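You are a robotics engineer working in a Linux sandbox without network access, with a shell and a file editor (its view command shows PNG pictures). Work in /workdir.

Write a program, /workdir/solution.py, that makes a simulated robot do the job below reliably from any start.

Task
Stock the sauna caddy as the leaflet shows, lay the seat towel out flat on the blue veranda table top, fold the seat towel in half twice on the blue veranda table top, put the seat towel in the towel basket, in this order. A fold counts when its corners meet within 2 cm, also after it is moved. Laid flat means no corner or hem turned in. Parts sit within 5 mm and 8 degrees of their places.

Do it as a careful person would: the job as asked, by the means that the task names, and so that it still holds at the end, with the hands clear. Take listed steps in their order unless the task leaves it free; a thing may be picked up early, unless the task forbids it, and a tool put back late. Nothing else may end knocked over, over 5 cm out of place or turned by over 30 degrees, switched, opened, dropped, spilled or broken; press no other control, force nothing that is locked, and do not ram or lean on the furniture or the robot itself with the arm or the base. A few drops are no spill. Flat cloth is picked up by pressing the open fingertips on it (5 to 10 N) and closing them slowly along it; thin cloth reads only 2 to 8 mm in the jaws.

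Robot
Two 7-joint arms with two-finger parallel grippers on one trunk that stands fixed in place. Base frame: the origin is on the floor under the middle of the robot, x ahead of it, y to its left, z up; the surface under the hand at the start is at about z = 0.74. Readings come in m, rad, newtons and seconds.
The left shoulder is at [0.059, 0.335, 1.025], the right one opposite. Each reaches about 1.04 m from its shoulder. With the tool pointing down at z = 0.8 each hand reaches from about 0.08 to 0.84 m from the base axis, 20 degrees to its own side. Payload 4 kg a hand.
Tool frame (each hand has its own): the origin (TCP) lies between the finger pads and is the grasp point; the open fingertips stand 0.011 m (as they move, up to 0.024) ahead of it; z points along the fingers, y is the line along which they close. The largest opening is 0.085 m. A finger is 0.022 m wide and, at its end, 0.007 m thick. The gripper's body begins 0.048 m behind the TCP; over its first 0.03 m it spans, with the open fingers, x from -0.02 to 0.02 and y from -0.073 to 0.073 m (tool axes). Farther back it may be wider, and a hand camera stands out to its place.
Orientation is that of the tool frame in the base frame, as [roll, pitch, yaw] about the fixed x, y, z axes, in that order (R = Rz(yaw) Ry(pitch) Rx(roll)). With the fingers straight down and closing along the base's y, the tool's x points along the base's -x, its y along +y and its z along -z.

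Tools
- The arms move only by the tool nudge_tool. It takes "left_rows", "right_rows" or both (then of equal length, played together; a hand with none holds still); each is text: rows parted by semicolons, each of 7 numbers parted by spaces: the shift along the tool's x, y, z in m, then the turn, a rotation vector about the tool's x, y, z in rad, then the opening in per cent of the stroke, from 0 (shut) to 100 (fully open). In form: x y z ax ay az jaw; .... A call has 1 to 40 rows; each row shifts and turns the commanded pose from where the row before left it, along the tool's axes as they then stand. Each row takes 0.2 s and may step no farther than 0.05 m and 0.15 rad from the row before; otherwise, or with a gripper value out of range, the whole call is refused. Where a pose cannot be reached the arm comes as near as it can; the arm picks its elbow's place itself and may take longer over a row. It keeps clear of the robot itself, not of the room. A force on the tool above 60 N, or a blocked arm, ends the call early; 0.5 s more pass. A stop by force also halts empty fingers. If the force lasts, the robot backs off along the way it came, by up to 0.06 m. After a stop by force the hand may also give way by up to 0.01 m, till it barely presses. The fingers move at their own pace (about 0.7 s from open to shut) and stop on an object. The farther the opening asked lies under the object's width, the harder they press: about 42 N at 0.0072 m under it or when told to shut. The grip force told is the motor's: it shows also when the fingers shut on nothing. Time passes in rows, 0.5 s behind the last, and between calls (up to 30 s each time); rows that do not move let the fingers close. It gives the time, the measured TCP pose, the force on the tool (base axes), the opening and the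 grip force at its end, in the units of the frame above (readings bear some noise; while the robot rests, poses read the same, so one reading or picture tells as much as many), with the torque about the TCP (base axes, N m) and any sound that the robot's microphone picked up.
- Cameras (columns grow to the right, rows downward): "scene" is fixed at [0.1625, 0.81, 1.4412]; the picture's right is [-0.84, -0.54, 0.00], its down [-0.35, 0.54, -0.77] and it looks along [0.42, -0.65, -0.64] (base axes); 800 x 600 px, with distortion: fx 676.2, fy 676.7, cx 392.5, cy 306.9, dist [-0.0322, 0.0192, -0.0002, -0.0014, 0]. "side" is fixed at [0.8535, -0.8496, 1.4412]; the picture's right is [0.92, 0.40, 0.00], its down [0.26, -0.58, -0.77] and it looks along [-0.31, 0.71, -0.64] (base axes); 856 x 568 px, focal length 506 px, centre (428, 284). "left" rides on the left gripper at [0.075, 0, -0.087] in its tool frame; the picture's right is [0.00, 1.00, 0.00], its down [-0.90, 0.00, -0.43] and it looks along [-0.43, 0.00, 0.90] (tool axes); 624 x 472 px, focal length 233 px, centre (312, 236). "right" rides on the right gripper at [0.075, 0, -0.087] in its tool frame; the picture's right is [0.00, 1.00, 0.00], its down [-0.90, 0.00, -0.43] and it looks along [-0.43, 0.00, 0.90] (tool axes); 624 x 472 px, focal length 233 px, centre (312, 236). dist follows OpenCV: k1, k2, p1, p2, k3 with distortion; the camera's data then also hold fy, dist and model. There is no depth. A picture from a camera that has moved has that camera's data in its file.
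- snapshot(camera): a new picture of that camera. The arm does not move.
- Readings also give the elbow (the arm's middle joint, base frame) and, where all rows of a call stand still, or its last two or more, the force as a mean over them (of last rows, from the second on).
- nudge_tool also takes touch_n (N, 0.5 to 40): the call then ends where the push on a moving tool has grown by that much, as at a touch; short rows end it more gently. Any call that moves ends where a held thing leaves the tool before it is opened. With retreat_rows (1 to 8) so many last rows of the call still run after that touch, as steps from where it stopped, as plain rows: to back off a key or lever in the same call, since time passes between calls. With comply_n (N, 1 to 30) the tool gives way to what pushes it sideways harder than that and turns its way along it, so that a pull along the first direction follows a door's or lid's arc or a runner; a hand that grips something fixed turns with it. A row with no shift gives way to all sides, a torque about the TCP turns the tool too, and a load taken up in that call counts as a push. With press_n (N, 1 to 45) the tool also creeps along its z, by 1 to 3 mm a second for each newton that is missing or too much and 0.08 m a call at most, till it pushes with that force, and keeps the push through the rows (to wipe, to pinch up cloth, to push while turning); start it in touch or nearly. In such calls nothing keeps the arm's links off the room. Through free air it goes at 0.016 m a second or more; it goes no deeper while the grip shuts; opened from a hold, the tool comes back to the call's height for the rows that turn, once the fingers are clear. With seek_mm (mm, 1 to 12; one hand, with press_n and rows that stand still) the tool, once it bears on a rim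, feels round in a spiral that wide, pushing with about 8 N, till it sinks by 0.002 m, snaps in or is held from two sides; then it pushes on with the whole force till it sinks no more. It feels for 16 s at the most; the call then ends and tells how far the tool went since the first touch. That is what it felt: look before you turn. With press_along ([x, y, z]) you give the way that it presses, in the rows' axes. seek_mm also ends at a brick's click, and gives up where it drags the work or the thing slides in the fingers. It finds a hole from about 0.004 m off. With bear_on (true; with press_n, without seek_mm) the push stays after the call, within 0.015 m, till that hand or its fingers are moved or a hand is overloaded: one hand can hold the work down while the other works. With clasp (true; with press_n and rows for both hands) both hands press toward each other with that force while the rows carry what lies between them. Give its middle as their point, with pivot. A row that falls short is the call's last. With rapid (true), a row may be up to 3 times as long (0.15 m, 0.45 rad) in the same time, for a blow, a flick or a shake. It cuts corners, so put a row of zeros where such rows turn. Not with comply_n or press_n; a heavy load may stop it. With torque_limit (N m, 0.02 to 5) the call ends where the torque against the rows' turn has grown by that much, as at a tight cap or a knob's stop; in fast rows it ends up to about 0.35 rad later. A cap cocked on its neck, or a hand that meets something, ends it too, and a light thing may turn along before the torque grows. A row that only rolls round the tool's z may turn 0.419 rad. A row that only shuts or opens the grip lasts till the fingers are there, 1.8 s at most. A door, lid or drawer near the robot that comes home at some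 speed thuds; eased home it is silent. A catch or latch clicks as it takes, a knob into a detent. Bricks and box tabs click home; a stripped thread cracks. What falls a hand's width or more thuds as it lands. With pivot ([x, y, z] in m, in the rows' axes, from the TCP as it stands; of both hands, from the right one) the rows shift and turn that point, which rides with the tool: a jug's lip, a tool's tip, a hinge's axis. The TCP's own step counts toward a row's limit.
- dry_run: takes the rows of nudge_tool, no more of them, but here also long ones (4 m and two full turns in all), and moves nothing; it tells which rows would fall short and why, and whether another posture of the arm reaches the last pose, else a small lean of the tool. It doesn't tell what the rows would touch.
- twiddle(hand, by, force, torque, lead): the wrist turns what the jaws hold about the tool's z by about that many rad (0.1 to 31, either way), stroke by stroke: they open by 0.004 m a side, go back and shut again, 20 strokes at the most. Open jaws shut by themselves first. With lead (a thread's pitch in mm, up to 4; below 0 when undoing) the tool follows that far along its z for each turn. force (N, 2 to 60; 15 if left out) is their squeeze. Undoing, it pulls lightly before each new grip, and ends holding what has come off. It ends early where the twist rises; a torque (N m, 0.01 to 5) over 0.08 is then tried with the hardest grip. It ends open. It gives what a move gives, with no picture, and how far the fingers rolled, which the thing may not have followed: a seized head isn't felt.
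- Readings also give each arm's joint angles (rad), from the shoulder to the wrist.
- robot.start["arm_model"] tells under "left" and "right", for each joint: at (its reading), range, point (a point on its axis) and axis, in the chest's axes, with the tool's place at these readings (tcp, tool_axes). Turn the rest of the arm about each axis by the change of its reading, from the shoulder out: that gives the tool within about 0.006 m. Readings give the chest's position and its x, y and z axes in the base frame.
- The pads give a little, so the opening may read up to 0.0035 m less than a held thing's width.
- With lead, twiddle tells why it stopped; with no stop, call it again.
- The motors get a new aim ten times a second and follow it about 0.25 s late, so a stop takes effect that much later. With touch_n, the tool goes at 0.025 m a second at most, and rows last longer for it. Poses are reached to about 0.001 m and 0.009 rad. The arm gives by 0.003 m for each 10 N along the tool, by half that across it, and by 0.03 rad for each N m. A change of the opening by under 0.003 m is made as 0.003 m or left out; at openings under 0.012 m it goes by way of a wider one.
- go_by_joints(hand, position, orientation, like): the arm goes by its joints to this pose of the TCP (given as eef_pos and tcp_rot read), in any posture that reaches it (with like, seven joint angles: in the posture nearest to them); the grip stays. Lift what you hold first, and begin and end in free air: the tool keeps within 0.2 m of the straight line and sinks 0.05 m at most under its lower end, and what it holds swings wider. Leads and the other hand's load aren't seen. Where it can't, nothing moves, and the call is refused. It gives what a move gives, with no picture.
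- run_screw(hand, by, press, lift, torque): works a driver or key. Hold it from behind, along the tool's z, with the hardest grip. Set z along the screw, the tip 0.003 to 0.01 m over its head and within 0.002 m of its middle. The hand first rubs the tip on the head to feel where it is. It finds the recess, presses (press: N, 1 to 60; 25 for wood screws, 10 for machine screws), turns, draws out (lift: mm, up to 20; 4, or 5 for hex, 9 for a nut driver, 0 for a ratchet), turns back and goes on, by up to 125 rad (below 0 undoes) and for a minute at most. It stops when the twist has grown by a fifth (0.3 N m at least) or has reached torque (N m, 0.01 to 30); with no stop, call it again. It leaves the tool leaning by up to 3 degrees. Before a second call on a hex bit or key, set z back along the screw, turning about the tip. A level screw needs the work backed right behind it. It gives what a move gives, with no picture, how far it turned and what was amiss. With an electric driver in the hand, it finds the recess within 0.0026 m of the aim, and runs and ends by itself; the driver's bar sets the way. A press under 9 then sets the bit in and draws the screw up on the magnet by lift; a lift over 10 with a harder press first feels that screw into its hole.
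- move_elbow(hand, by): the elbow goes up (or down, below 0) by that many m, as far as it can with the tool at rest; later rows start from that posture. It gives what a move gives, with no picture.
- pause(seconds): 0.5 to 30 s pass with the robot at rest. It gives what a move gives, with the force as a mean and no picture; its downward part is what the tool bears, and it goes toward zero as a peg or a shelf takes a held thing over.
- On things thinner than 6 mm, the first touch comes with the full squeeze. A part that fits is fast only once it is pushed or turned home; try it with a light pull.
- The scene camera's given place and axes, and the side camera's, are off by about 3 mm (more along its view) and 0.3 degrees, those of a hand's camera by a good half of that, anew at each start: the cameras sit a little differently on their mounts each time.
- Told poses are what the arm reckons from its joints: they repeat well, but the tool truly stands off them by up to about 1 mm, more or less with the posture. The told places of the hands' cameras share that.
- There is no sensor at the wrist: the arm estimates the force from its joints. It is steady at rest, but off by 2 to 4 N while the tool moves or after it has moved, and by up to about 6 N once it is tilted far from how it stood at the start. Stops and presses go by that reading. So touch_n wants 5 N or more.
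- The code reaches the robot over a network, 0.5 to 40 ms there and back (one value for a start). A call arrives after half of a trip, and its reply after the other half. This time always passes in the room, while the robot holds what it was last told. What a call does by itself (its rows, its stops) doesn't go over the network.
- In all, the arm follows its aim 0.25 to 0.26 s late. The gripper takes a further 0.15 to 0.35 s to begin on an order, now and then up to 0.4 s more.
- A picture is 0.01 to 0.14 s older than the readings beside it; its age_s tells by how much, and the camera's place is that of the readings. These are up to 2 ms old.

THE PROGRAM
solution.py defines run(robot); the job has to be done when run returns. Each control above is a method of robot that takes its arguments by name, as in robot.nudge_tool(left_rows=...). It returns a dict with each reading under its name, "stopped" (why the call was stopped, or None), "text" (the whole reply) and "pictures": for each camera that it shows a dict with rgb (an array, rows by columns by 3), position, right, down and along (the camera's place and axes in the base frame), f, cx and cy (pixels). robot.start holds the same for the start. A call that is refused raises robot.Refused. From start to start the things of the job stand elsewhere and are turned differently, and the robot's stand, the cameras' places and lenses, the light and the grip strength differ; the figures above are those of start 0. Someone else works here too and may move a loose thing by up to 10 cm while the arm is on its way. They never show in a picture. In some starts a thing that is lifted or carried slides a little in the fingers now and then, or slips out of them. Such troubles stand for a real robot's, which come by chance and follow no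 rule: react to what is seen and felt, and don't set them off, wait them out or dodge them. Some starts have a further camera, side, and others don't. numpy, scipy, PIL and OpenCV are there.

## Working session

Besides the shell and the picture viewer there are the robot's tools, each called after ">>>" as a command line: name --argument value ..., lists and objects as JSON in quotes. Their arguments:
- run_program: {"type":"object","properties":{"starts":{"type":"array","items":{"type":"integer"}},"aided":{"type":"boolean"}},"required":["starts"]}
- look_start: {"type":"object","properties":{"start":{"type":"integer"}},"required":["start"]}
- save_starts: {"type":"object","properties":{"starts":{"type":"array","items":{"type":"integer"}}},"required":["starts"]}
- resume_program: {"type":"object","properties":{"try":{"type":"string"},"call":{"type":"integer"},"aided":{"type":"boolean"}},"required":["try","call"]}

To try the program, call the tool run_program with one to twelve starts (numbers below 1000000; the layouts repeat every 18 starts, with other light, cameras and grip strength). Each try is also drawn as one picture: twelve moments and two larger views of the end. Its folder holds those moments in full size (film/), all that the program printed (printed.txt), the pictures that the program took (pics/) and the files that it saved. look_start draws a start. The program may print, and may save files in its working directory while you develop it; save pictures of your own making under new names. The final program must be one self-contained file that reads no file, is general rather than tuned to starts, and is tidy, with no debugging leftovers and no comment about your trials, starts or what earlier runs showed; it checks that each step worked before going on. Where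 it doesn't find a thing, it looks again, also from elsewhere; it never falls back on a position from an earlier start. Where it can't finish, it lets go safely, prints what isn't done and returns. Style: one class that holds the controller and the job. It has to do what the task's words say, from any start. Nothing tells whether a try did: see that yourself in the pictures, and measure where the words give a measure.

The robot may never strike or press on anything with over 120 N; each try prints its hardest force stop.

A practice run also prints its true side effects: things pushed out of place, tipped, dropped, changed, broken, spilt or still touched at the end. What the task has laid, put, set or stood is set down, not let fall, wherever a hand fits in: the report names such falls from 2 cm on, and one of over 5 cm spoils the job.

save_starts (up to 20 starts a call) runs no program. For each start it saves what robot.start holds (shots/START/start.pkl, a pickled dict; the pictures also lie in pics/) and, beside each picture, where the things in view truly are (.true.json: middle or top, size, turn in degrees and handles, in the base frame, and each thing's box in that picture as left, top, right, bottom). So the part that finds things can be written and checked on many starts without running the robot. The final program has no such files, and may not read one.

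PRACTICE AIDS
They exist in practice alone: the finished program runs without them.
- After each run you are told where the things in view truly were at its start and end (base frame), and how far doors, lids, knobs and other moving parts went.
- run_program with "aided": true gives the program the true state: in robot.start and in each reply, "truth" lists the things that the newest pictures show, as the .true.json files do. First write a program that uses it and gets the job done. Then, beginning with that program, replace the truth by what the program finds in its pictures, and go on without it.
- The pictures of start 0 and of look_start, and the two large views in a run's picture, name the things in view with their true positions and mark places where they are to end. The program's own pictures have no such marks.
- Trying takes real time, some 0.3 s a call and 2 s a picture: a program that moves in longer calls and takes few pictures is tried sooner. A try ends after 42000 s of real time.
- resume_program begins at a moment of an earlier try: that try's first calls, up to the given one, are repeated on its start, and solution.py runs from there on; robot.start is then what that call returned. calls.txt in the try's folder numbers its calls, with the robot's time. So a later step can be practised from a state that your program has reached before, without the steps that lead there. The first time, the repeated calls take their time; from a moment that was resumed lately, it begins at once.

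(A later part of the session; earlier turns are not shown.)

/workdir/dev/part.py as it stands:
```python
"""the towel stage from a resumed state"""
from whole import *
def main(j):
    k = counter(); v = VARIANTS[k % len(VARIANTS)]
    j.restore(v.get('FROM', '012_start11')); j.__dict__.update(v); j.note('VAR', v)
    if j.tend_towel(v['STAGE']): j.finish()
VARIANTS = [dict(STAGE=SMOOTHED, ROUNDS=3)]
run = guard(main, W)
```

View /workdir/v/a.png

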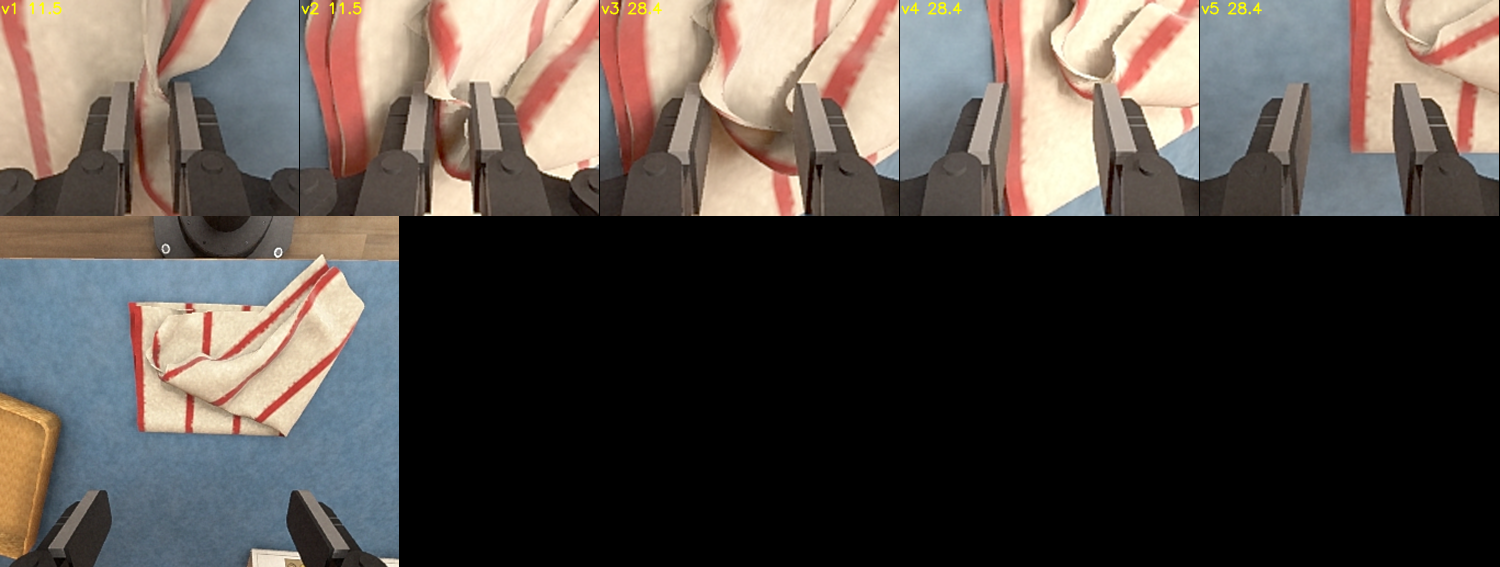

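```bash
cd /workdir; ls dev; wc -l dev/core.py dev/whole.py dev/part.py dev/f2.py dev/devjob.py
```

```text
__pycache__
air.py
av.py
both.py
c1.py
c2.py
core.py
core_012.py
core_032.py
core_037.py
core_040.py
core_051.py
core_053.py
core_078.py
corn.py
count.txt
cp.py
crop.py
devjob.py
ex.py
f2.py
fake.py
geo.py
ir1.py
ir10.py
ir11.py
ir12.py
ir13.py
ir14.py
ir15.py
ir16.py
ir17.py
ir18.py
ir2.py
ir3.py
ir4.py
ir5.py
ir6.py
ir7.py
ir8.py
ir9.py
last.py
layouts.pkl
lg.py
lib0.py
mb.py
mont.py
o2.py
part.py
rd.py
res.py
rounds.py
sc.py
sc2.py
sidev.py
st.py
story.py
t1.py
t10.py
t11.py
t12.py
t13.py
t14.py
t15.py
t16.py
t17.py
t18.py
t2.py
t3.py
t4.py
t5.py
t6.py
t7.py
t8.py
t9.py
ti.py
top.py
tw1.py
tw2.py
tw3.py
whole.py
wv.py
zoom.py
 1494 dev/core.py
   27 dev/whole.py
    8 dev/part.py
   56 dev/f2.py
   52 dev/devjob.py
 1637 total
```

```bash
cd /workdir/dev; sed -n 1,560p core.py
```

```text
"""Stock the sauna caddy, then spread the seat towel, fold it twice and put it in its basket."""
from collections import namedtuple
from itertools import product

import cv2
import numpy as np
from scipy.optimize import least_squares
from scipy.spatial.distance import cdist
from scipy.spatial.transform import Rotation

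TABLE = 0.74
STROKE = 0.085
UP = np.array([0.0, 0.0, 1.0])
SIDE = {"left": 1.0, "right": -1.0}
OTHER = {"left": "right", "right": "left"}
SHOULDER = {"left": np.array([0.06, 0.335, 1.025]), "right": np.array([0.06, -0.335, 1.025])}
UPPER_ARM, FOREARM = 0.421, 0.314
POSTURE = [-0.2, 0.35, -0.5, 1.45, 0.2, 1.4, 2.4]

# A hand's pose. At yaw 0 the fingers close along y and the camera is on the robot's side;
# pitch leans the fingers away from the camera, roll leans them to the left.
Pose = namedtuple("Pose", "x y z yaw pitch roll gap", defaults=(0.0, 0.0, STROKE))

# Where both hands hold the towel: their middle, the fingertips' height over the table, the direction
# from the right hand to the left one, their distance, and how far the fingers lean forward across that line.
Hold = namedtuple("Hold", "x y lift angle span tilt", defaults=(0.0,))

# A round part: its outline as (radius, height) from the foot up, the colour of each stretch of the
# outline and of the top, the height of the fingertips on it, and its hole in the caddy's axes.
Part = namedtuple("Part", "name outline colours tips hole")
CAN = ((0.024, 0), (0.0265, 0.004), (0.0265, 0.083), (0.024, 0.092))
BOTTLE = ((0.017, 0), (0.017, 0.033), (0.017, 0.055), (0.017, 0.063), (0.0105, 0.074), (0.0115, 0.077), (0.0115, 0.09))
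POT = ((0.0205, 0), (0.0205, 0.04), (0.021, 0.041), (0.021, 0.052))
SOAP = ((0.022, 0), (0.023, 0.002), (0.023, 0.034), (0.0215, 0.036))
BRUSH = ((0.0225, 0), (0.0225, 0.015), (0.024, 0.017), (0.024, 0.03), (0.011, 0.037), (0.011, 0.052),
         (0.0155, 0.054), (0.0155, 0.062), (0.012, 0.066))
PARTS = (  # in the leaflet's order
    Part("first can", CAN, (None, "red", None, "metal"), 0.05, (-0.035, 0.12)),
    Part("second can", CAN, (None, "red", None, "metal"), 0.05, (0.035, 0.12)),
    Part("green bottle", BOTTLE, ("green", None, "green", "green", None, "black", "black"), 0.036, (0.035, 0.043)),
    Part("brown bottle", BOTTLE, ("brown", None, "brown", "brown", None, "black", "black"), 0.036, (-0.035, 0.043)),
    Part("balm pot", POT, ("white", None, "blue", "blue"), 0.026, (0.035, -0.034)),
    Part("grey bottle", BOTTLE, ("grey", None, "grey", "grey", None, "black", "black"), 0.036, (-0.035, -0.034)),
    Part("soap", SOAP, (None, "yellow", None, "yellow"), 0.0215, (-0.035, -0.111)),
    Part("brush", BRUSH, (None,) + ("wood",) * 8, 0.0215, (0.035, -0.111)),
)
CADDY_SIZE = (0.144, 0.32)
CADDY_TOP = TABLE + 0.022
CADDY_FLOOR = TABLE + 0.008
HOLE_PLAY = 0.0015
TALLEST = TABLE + 0.1
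LEAFLET = (0.181, 0.42, 0.265)  # depth, width and height of the leaning sheet
BASKET = (0.275, 0.225, 0.04)
TABLE_DEPTH = 0.69
TOWEL = (0.43, 0.33)
STRIPE_PITCH = 0.068
CELL = 0.0015  # the grain of the towel's maps
LEAN = 0.5  # how far the fingers lean forward as they let a pinch go, so that it unfolds outward
PIN = 0.072  # how far inside a tip the cloth is pinned for ironing
SKIM = 0.004  # how far over the cloth the ironing finger passes
HEAPED, SMOOTHED, HALVED, QUARTERED = range(4)
SQUARE = np.array([(-0.5, -0.5), (0.5, -0.5), (0.5, 0.5), (-0.5, 0.5)])

# Cloth as seen from above: its outline (counter-clockwise) and area, a map of its red stripes with the
# place of that map's first cell, and whether the picture's border cuts it.
Cloth = namedtuple("Cloth", "outline area origin red cut")

# A hem as a polyline with the cloth on its left, the length of cloth that hangs from it, and how whole it looks.
Hem = namedtuple("Hem", "line drop merit")

# Colours as the middle and the spread of log(red / green), log(blue / green) and log(brightness).
COLOURS = {
    "table": ((-0.42, 0.26, -0.7), (0.14, 0.09, 0.6)), "black": ((0.06, -0.03, -1.45), (0.14, 0.12, 0.4)),
    "blue": ((-0.42, 0.41, -0.22), (0.15, 0.09, 0.25)), "brown": ((0.37, -0.28, -1.2), (0.14, 0.2, 0.4)),
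    "green": ((-0.53, -0.42, -1.1), (0.16, 0.18, 0.45)), "grey": ((-0.02, 0.03, -0.8), (0.09, 0.08, 0.35)),
    "metal": ((0.32, -0.3, -0.55), (0.18, 0.24, 0.35)), "red": ((1.1, 0.27, -0.7), (0.35, 0.16, 0.4)),
    "white": ((0.02, -0.03, -0.45), (0.08, 0.08, 0.45)), "wood": ((0.33, -0.5, -0.3), (0.08, 0.11, 0.4)),
    "yellow": ((0.07, -0.52, -0.2), (0.09, 0.2, 0.3)),
}


def spin(angle):
    """The matrix that turns plane vectors by an angle."""
    c, s = np.cos(angle), np.sin(angle)
    return np.array([[c, -s], [s, c]])


def heading(angle):
    return np.stack([np.cos(angle), np.sin(angle)], -1)


def bearing(vector):
    return np.arctan2(vector[1], vector[0])


def wrap(angle):
    return (angle + np.pi) % (2 * np.pi) - np.pi


def unit(vectors):
    return vectors / np.maximum(np.linalg.norm(vectors, axis=-1, keepdims=True), 1e-12)


def raised(points, z):
    """Plane points as space points at a height."""
    points = np.asarray(points, float)
    return np.concatenate([points, np.broadcast_to(z, points.shape[:-1])[..., None]], -1)


def tool_axes(pose):
    return Rotation.from_euler("ZYX", [pose.yaw, -pose.pitch, pose.roll]).as_matrix() * [-1, 1, -1]


def tip_reach(gap):
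    """How far the fingertips stand ahead of the grasp point."""
    return np.sqrt(0.057 ** 2 - (max(gap, 0.0) / 2 - 0.005) ** 2) - 0.0325


def hand_boxes(gap):
    """The hand as boxes (low corner, high corner) in the tool's axes; the first six are the fingers."""
    tip, half = tip_reach(gap), max(gap, 0.0) / 2
    finger = [((-0.011, half, tip - 0.042), (0.011, half + 0.015, tip)),
              ((-0.02, half + 0.004, tip - 0.062), (0.02, half + 0.034, tip - 0.04)),
              ((-0.02, 0.0, -0.1), (0.02, 0.058 + half / 3, -0.048))]
    mirrored = [((a[0], -b[1], a[2]), (b[0], -a[1], b[2])) for a, b in finger]
    body = [((-0.058, -0.025, -0.12), (0.0, 0.025, -0.079)), ((-0.04, -0.04, -0.2), (0.04, 0.04, -0.098)),
            ((0.066, -0.016, -0.115), (0.102, 0.016, -0.079)), ((0.0, -0.047, -0.175), (0.082, 0.047, -0.132))]
    return np.array(finger + mirrored + body)


def box_points(boxes, spacing):
    """Points that fill boxes, corners included."""
    clouds = []
    for low, high in boxes:
        ticks = [np.linspace(a, b, 2 + int((b - a) / spacing)) for a, b in zip(low, high)]
        clouds.append(np.stack(np.meshgrid(*ticks), -1).reshape(-1, 3))
    return np.vstack(clouds)


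def radius(part):
    return max(r for r, _ in part.outline)


def height(part):
    return part.outline[-1][1]


def project(view, points):
    """Pixels (column, row) of space points."""
    local = (points - view["origin"]) @ view["axes"].T
    return view["centre"] + view["f"] * local[..., :2] / np.maximum(local[..., 2:], 1e-3)


def on_plane(view, pixels, z):
    """Where the sight lines through pixels meet a level plane."""
    rays = raised((np.asarray(pixels, float) - view["centre"]) / view["f"], 1.0) @ view["axes"]
    return (view["origin"] + rays * (z - view["origin"][2]) / rays[..., 2:])[..., :2]


def sample(image, pixels):
    """An image's values at pixels; zero outside it."""
    flat = np.ascontiguousarray(pixels, np.float32).reshape(-1, 2)
    rows = -(-len(flat) // 1024)
    grid = np.resize(flat, (rows, 1024, 2))
    values = cv2.remap(image, grid, None, cv2.INTER_LINEAR, borderMode=cv2.BORDER_CONSTANT)
    return values.reshape(rows * 1024, -1)[:len(flat)].reshape(pixels.shape[:-1] + image.shape[2:])


def plane_grid(low, high, cell):
    """Plane points whose first index runs along x and whose second along y."""
    return np.stack(np.meshgrid(np.arange(low[0], high[0], cell), np.arange(low[1], high[1], cell), indexing="ij"), -1)


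def remounted(view, mount):
    """The view with its camera shifted and turned on its mount."""
    told_origin, told_axes = view["told"]
    return dict(view, origin=told_origin + mount[:3] @ told_axes,
                axes=Rotation.from_rotvec(mount[3:]).as_matrix() @ told_axes)


def image_normals(view, points, tangents):
    """Pixels of points on an edge, and the edge's normals in the picture."""
    pixels = project(view, points)
    along = unit(project(view, points + 1e-4 * tangents) - pixels)
    return pixels, along[:, ::-1] * [-1, 1]


def caddy_edges():
    """Points on the edges of the caddy's top, and tangents that have the wood on their left."""
    points, tangents = [], []
    corners = np.array([(-1, -1), (1, -1), (1, 1), (-1, 1)]) * CADDY_SIZE / 2
    for a, b in zip(corners, np.roll(corners, -1, 0)):
        shares = np.linspace(0.04, 0.96, int(np.linalg.norm(b - a) / 0.008))[:, None]
        points.append(a + shares * (b - a))
        tangents.append(unit(b - a) + 0 * shares)
    angles = np.linspace(0, 2 * np.pi, 24, endpoint=False)
    for part in PARTS:
        points.append(part.hole + (radius(part) + HOLE_PLAY) * heading(angles))
        tangents.append(heading(angles - np.pi / 2))
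    return np.vstack(points), np.vstack(tangents)


def placed(frame, points):
    """Points given in the axes of a frame (x, y, yaw), in the base frame."""
    return frame[:2] + np.asarray(points) @ spin(frame[2]).T


def within(frame, points):
    """Points of the base frame in the axes of a frame."""
    return (np.asarray(points) - frame[:2]) @ spin(frame[2])


def part_contour(part, foot, axis, eye):
    """The edges of a part that show from an eye point: points and tangents."""
    r, h = np.array(part.outline).T
    toward = eye - foot
    across = toward - axis * (toward @ axis)
    u = unit(across + 1e-9 * np.cross(axis, [0.3, 0.5, 0.8]))
    v = np.cross(axis, u)
    points, tangents = [], []
    angles = np.linspace(0, 2 * np.pi, 40, endpoint=False)[:, None]
    ring, round_ring = np.cos(angles) * u + np.sin(angles) * v, np.cos(angles) * v - np.sin(angles) * u
    slopes = np.arctan2(np.diff(r), np.diff(h))
    for i in range(len(r)):
        if i in (0, len(r) - 1) or slopes[i - 1] - slopes[i] > 0.2:
            points.append(foot + h[i] * axis + r[i] * ring)
            tangents.append(round_ring)
    for i in np.flatnonzero((np.abs(slopes) < 0.05) & (np.diff(h) > 0.005)):
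        if np.linalg.norm(across) > r[i]:
            graze = np.arccos(r[i] / np.linalg.norm(across))
            levels = np.arange(h[i] + 0.002, h[i + 1], 0.004)[:, None]
            for angle in (graze, -graze):
                points.append(foot + levels * axis + r[i] * (np.cos(angle) * u + np.sin(angle) * v))
                tangents.append(axis + 0 * levels)
    points, tangents = np.vstack(points), np.vstack(tangents)
    sight = points[:, None] - foot + np.linspace(0.001, 0.1, 50)[:, None] * unit(eye - points)[:, None]
    level = sight @ axis
    spread = np.linalg.norm(sight - level[..., None] * axis, axis=-1)
    shown = ~np.any(spread < np.interp(level, h, r, left=0, right=0) - 0.0004, axis=1)
    return points[shown], tangents[shown]


def likeness(view, colour):
    """How much each pixel looks like a colour rather than like the table or anything else (0 to 1)."""
    def density(name):
        middle, spread = np.float32(COLOURS[name])
        return np.exp(-0.5 * np.sum(((view["tint"] - middle) / spread) ** 2, axis=-1))

    if colour not in view:
        view[colour] = density(colour) / (density(colour) + (colour != "table") * density("table") + 0.05)
    return view[colour]


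def part_skin(part):
    """Spots on a part: colour, radius, angle from the viewer's side, height, outward and upward normal."""
    spots = [(part.colours[-1], 0.65 * part.outline[-1][0], angle, height(part), 0.0, 1.0) for angle in range(6)]
    for (r0, h0), (r1, h1), colour in zip(part.outline, part.outline[1:], part.colours):
        length = np.hypot(r1 - r0, h1 - h0)
        for share in ((0.5,) if length < 0.02 else (0.2, 0.5, 0.8)) if colour else ():
            spots += [(colour, r0 + share * (r1 - r0), angle, h0 + share * (h1 - h0), (h1 - h0) / length, (r0 - r1) / length)
                      for angle in (-0.8, 0.0, 0.8)]
    return spots


def colour_match(views, part, feet):
    """How well the pictures show a part's colours where it would stand on each of the feet (0 to 1)."""
    total, weights = 0.0, 0.0
    for view in views:
        toward = view["origin"] - feet
        azimuth, toward = np.arctan2(toward[..., 1], toward[..., 0]), unit(toward)
        for colour, r, angle, h, outward, upward in part_skin(part):
            out = heading(azimuth + angle)
            pixels = project(view, feet + raised(r * out, h))
            facing = np.maximum(np.sum(raised(outward * out, upward) * toward, axis=-1) - 0.15, 0)
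            weight = facing * sample(view["free"], pixels) * (0.3 if colour in ("black", "metal") else 1.0)
            weight = weight * (sample(view["rgb"], pixels).min(-1) < 0.8)  # glare tells nothing
            total, weights = total + weight * sample(likeness(view, colour), pixels), weights + weight
    return (total + 0.3) / (weights + 1.0)


def ring_match(views, part, grid, cell):
    """How well the pictures show a part's top and widest rim as circles round each point of a grid."""
    total, weights = 0.0, 0.0
    for r, h in {part.outline[-1], max(part.outline)}:
        patch = plane_grid((-20 * cell,) * 2, (20.5 * cell,) * 2, cell)
        ring = np.exp(-0.5 * ((np.linalg.norm(patch, axis=-1) - r) / (0.6 * cell)) ** 2)
        ring, double = np.float32(ring / ring.sum()), np.float32(2 * np.arctan2(patch[..., 1], patch[..., 0]))
        for view in views:
            pixels = project(view, raised(grid, TABLE + h))
            gx, gy = np.gradient(sample(view["soft"], pixels), axis=(0, 1))
            free = sample(view["free"], pixels)
            scale = free / (np.sum(gx * gx + gy * gy, axis=-1) + 0.03 ** 2)
            total = total + (cv2.filter2D(scale * np.sum(gx * gx - gy * gy, axis=-1), -1, ring * np.cos(double))
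                             + cv2.filter2D(scale * np.sum(2 * gx * gy, axis=-1), -1, ring * np.sin(double)))
            weights = weights + cv2.filter2D(free, -1, ring)
    return total / (weights + 1.0)


def peaks(image, count, spacing):
    """Indices of an image's highest local maxima."""
    image = np.float32(image)
    found = np.argwhere(image == cv2.dilate(image, np.ones((2 * spacing + 1,) * 2, np.uint8)))
    return tuple(found[np.argsort(-image[tuple(found.T)])[:count]].T)


def edge_support(view, points, tangents, shifts):
    """How much of an outline, moved by each of the shifts, lies on the picture's edges, and how much is in view."""
    _, normals = image_normals(view, points, tangents)
    pixels = project(view, points + shifts[:, None])
    gx, gy = sample(view["gx"], pixels), sample(view["gy"], pixels)
    across = np.linalg.norm(gx * normals[:, :1] + gy * normals[:, 1:], axis=-1)
    along = np.linalg.norm(gx * normals[:, 1:] - gy * normals[:, :1], axis=-1)
    strength = np.maximum(across - along, 0)
    free = sample(view["free"], pixels)
    return np.mean(free * strength / (strength + 0.04), axis=1), free.mean(1)


def locate_part(views, part, foot, span):
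    """Lay an upright part's outline on the pictures' edges, up to a span from a foot. Returns foot and support."""
    for reach, cell in ((span, max(span / 12, 0.001)), (max(span / 10, 0.001), 0.00025)):
        shifts = raised(plane_grid((-reach, -reach), (reach + cell / 2,) * 2, cell).reshape(-1, 2), 0.0)
        on_edges, in_view = np.sum([edge_support(view, *part_contour(part, foot, UP, view["origin"]), shifts)
                                    for view in views], axis=0)
        support = on_edges / np.maximum(in_view, 0.4 * len(views))
        foot = foot + shifts[np.argmax(support)]
    return foot, support.max()


def rim(corners, count):
    """Points along a flat outline's sides, away from its corners, and directions that lead inward."""
    points, inward = [], []
    for a, b, c in zip(corners, np.roll(corners, -1, 0), np.roll(corners, -2, 0)):
        shares = np.linspace(0.12, 0.88, count)[:, None]
        points.append(a + shares * (b - a))
        inward.append(unit(c - b) + 0 * shares)
    return np.vstack(points), np.vstack(inward)


def fit_outline(views, shade, corners, low, high):
    """The frame (x, y, yaw) between two bounds in which a light rectangle stands out best, and how well."""
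    points, inward = rim(np.array(corners), 6)
    images = [shade(view["soft"]) for view in views]
    for cell in (0.012, 0.004, 0.0015):
        shifts = raised(plane_grid(low, high, cell).reshape(-1, 1, 2), 0.0)
        best = (-1.0, None)
        for yaw in np.arange(low[2], high[2], 5 * cell):
            turn = Rotation.from_rotvec(yaw * UP).as_matrix()
            total, weights = 0.0, 0.0
            for view, image in zip(views, images):
                inner, outer = (project(view, shifts + (points + way * (cell + 0.001) * inward) @ turn.T) for way in (1, -1))
                free = sample(view["free"], inner) * sample(view["free"], outer)
                total = total + np.sum(free * np.tanh(10 * (sample(image, inner) - sample(image, outer))), axis=1)
                weights = weights + free.sum(1)
            merit = total / (weights + 3.0 * len(views))
            if merit.max() > best[0]:
                best = merit.max(), np.r_[shifts[np.argmax(merit), 0, :2], yaw]
        low, high = (best[1] + way * cell * np.array([1.2, 1.2, 6]) for way in (-1, 1))
    return best[1], best[0]


def find_leaflet(views):
    depth, width, top = LEAFLET
    corners = [(0, -width / 2, TABLE), (depth, -width / 2, TABLE + top), (depth, width / 2, TABLE + top), (0, width / 2, TABLE)]
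    return fit_outline(views, lambda soft: soft.min(-1), corners, (0.5, -0.1, -0.4), (0.95, 0.7, 0.4))


def find_basket(views, low=(0.3, -0.65, -0.8), high=(0.8, -0.1, 0.8)):
    corners = np.array([(-0.5, -0.5, 1), (0.5, -0.5, 1), (0.5, 0.5, 1), (-0.5, 0.5, 1)]) * BASKET + TABLE * UP
    return fit_outline(views, lambda soft: soft[..., 0] - 0.5 * soft[..., 2], corners, low, high)


def warmth(view, grid, z=TABLE + 0.003):
    """For the points of a level grid: log(red / blue), log(red / green), red, and whether they are in view."""
    pixels = project(view, raised(grid, z))
    red, green, blue = np.moveaxis(np.log(sample(view["rgb"], pixels) + 0.02), -1, 0)
    return cv2.GaussianBlur(red - blue, (0, 0), 0.8), red - green, np.exp(red), sample(view["free"], pixels) > 0.5


def table_front(view):
    """The x of the table's front edge, or None if too little of it shows."""
    grid = plane_grid((0.1, -0.4), (0.7, 0.4), 0.003)
    warm, _, _, shown = warmth(view, grid)
    blue = cv2.morphologyEx(np.uint8(shown & (warm < np.percentile(warm[shown], 8) + 0.3)), cv2.MORPH_OPEN, np.ones((9, 9)))
    first = blue.argmax(0)
    edge = grid[first[(first > 3) & shown[first - 3, np.arange(len(first))]], 0, 0]
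    return np.percentile(edge, 30) if len(edge) > 40 else None


def map_cloth(view, grid, clear):
    """The largest red-striped thing that lies on the clear part of the blue table, or None."""
    warm, redness, light, shown = warmth(view, grid)
    clear = clear & shown
    table = np.percentile(warm[clear], 20) if clear.any() else 0.0
    other = clear & (warm > table + 0.35)
    if other.sum() < 3000:
        return None
    lit = light > 0.38 * np.percentile(light[other], 95)  # the table is warm too where it lies in deep shadow
    mask = np.uint8(clear & lit & (warm > 0.4 * table + 0.6 * np.median(warm[other & lit])))
    mask = cv2.morphologyEx(cv2.morphologyEx(mask, cv2.MORPH_CLOSE, np.ones((3, 3))), cv2.MORPH_OPEN, np.ones((2, 2)))
    stripes = redness > np.median(redness[other & lit]) + 0.35
    contours = cv2.findContours(mask, cv2.RETR_EXTERNAL, cv2.CHAIN_APPROX_NONE)[0]
    for contour in sorted(contours, key=cv2.contourArea, reverse=True)[:3]:
        mask = cv2.drawContours(np.zeros_like(mask), [contour], 0, 1, cv2.FILLED)
        if np.sum(mask & stripes) > 100:
            return Cloth(grid[0, 0] + contour[:, 0, ::-1] * CELL, mask.sum() * CELL ** 2, grid[0, 0],
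                         np.float32(mask & stripes), np.any(cv2.dilate(mask, np.ones((7, 7))) & ~shown))
    return None


def spaced(outline, step):
    """A closed outline's points at equal steps."""
    closed = np.vstack([outline, outline[:1]])
    way = np.r_[0, np.cumsum(np.linalg.norm(np.diff(closed, axis=0), axis=1))]
    ticks = np.arange(0, way[-1], step)
    return np.stack([np.interp(ticks, way, column) for column in closed.T], -1)


def vertices(outline, play):
    """The corners of the polygon that follows an outline within some play."""
    return cv2.approxPolyDP(np.float32(outline), play, True)[:, 0].astype(float)


def leftward(vector):
    return unit(vector)[..., ::-1] * [-1, 1]


def red_along(cloth, line, depths):
    """For points along a polyline with the cloth on its left: whether red lies at any of some depths inside."""
    length = np.linalg.norm(np.diff(line, axis=0), axis=1).sum()
    probes = spaced(line, 0.002)[:int(length / 0.002) + 1, None] + np.array(depths)[:, None] * leftward(line[-1] - line[0])
    return sample(cloth.red, ((probes - cloth.origin) / CELL)[..., ::-1]).max(1) > 0.5


def leg(cloth, point, reach):
    """The way from a point of the outline to the one that lies a reach farther along it (or back, below 0)."""
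    onward = np.roll(cloth.outline, -np.linalg.norm(cloth.outline - point, axis=1).argmin(), 0)[::int(np.sign(reach))]
    return onward[np.argmax(np.linalg.norm(onward - point, axis=1) > abs(reach))] - point


def bluntness(cloth, point, reaches):
    """How far the outline is from a square corner with straight legs at a point (rad)."""
    ahead, behind = (np.array([bearing(leg(cloth, point, way * reach)) for reach in reaches]) for way in (1, -1))
    return np.abs(wrap(behind[:, None] - ahead - np.pi / 2)).max()


def find_hems(cloth):
    """Stretches of the outline that look like hems; the stripes run along the short hems and across the long ones."""
    corners = vertices(cloth.outline, 0.003)
    blunt = np.array([min(bluntness(cloth, corner, (0.025, 0.06)), 1.0) for corner in corners])
    hems = []
    for first in range(len(corners)):
        for count in range(2, min(len(corners), 10) + 1):
            chosen = (first + np.arange(count)) % len(corners)
            line = corners[chosen]
            chord = np.linalg.norm(line[-1] - line[0])
            if not 0.235 < chord < TOWEL[0] + 0.025 or np.any(unit(np.diff(line, axis=0)) @ unit(line[-1] - line[0]) < 0.7):
                continue
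            flaws = 0.15 * blunt[chosen[[0, -1]]].sum() + 2 * np.abs((line - line[0]) @ leftward(line[-1] - line[0])).max()
            lined = red_along(cloth, line, np.arange(0.001, 0.022, 0.002)).mean()
            crossings = 0.002 * np.diff(np.flatnonzero(np.diff(np.int8(red_along(cloth, line, (0.012, 0.014)))) > 0))
            if lined > 0.8 and chord < TOWEL[1] + 0.025:
                hems.append(Hem(line, TOWEL[0], chord / TOWEL[1] - flaws - (1 - lined)))
            elif chord > 0.8 * TOWEL[0] and np.sum(np.abs(crossings - STRIPE_PITCH) < 0.007) >= 4:
                hems.append(Hem(line, TOWEL[1], chord / TOWEL[0] - flaws))
    return hems


def find_corners(cloth):
    """Places where the outline shows one of the towel's own corners, and the way from each into the cloth."""
    found = []
    for point in vertices(cloth.outline, 0.003):
        ahead, behind = leg(cloth, point, 0.035), leg(cloth, point, -0.035)
        lined = [red_along(cloth, point + np.array(line), np.arange(0.001, 0.022, 0.002)).mean()
                 for line in ((0.15 * ahead, ahead), (behind, 0.15 * behind))]
        if bluntness(cloth, point, (0.018, 0.035)) < 0.45 and max(lined) > 0.85 and min(lined) < 0.7:
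            found.append((point, unit(unit(ahead) + unit(behind))))
    return found


def find_tip(cloth, direction):
    """The outline's farthest point in a direction, and the way from there into the cloth."""
    tip = cloth.outline[np.argmax(cloth.outline @ direction)]
    ahead, behind = bearing(leg(cloth, tip, 0.035)), bearing(leg(cloth, tip, -0.035))
    return tip, heading(ahead + (behind - ahead) % (2 * np.pi) / 2)


def fit_sheet(cloth):
    """The four corners of straight sides laid along the outline, and how far the outline strays from them."""
    points = spaced(cloth.outline, 0.003)
    corners = cv2.boxPoints(cv2.minAreaRect(np.float32(points))).astype(float)
    for _ in range(3):
        normals = leftward(np.roll(corners, -1, 0) - corners)
        nearest = np.abs(np.sum((points[:, None] - corners) * normals, axis=-1)).argmin(1)
        if np.bincount(nearest, minlength=4).min() < 5:
            break
        lines = np.array([cv2.fitLine(np.float32(1000 * points[nearest == side]), cv2.DIST_L1, 0, 0.01, 0.01)[:, 0]
                          for side in range(4)])
        normals = leftward(lines[:, :2])
        levels = np.sum(normals * lines[:, 2:], axis=1) / 1000
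        corners = np.array([np.linalg.lstsq(normals[[side - 1, side]], levels[[side - 1, side]], rcond=None)[0]
                            for side in range(4)])
    strays = np.linalg.norm(spaced(corners, 0.002)[:, None] - points, axis=-1)
    return corners, max(strays.min(0).max(), strays.min(1).max())


def edges(corners, way):
    """A sheet's rear and front edge along a way, each from its right end to its left one."""
    pairs = np.split(corners[np.argsort(corners @ way)], 2)
    return np.array([pair[np.argsort(pair @ leftward(way))] for pair in pairs])


def inset(edge, distance):
    """The point of an edge at a distance from its start, or from its end if the distance is below 0."""
    return edge[int(distance < 0)] + distance * unit(edge[1] - edge[0])


def plan_tow(start, way, end, along, least_x):
    """A bent path that brings a towed sheet from pointing one way to pointing along another: points, and the sheet's turns."""
    shares = np.linspace(0, 1, 25)[:, None]
    best = (np.inf, None)
    for reach, slip in product(np.arange(0.0, 0.35, 0.01), np.arange(0.4, 1.15, 0.1)):
        points = (1 - shares) ** 2 * start + 2 * shares * (1 - shares) * (end - reach * along @ spin(-slip)) + shares ** 2 * end
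        turns = [0.0]
        for step in np.diff(points, axis=0):
            turns.append(turns[-1] + step @ leftward(way @ spin(-turns[-1])) / 0.2)
        miss = wrap(bearing(way) + turns[-1] - bearing(along))
        cost = miss ** 2 + 0.03 * slip ** 2 + 100 * max(0.0, min(least_x, start[0]) - points[:, 0].min()) ** 2
        if cost < best[0]:
            best = cost, (points, turns)
    return best[1]


def hold_between(left, right):
    """The hold whose fingertips are at two points, given as x, y and height over the table."""
    return Hold(*(left + right) / 2, np.pi / 2 + wrap(bearing(left - right) - np.pi / 2), np.linalg.norm(left - right))


def forward(hold):
    return heading(hold.angle - np.pi / 2)


def wrist(pose):
    return pose[:3] - 0.31 * tool_axes(pose)[:, 2]


def forearm(hand, pose):
    """Points along a forearm whose elbow is up."""
    arm = wrist(pose) - SHOULDER[hand]
    span = np.linalg.norm(arm)
    along = min((span ** 2 + UPPER_ARM ** 2 - FOREARM ** 2) / (2 * span), UPPER_ARM)
    elbow = along * unit(arm) + np.sqrt(UPPER_ARM ** 2 - along ** 2) * unit(np.cross(arm, np.cross(UP, arm)))
    return SHOULDER[hand] + np.linspace(elbow, arm, 20)


def shifted(hold, step, rise=0.0):
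    return hold._replace(x=hold.x + step[0], y=hold.y + step[1], lift=hold.lift + rise)


class SaunaJob:
    """The controller of both arms and the job that they do."""
```

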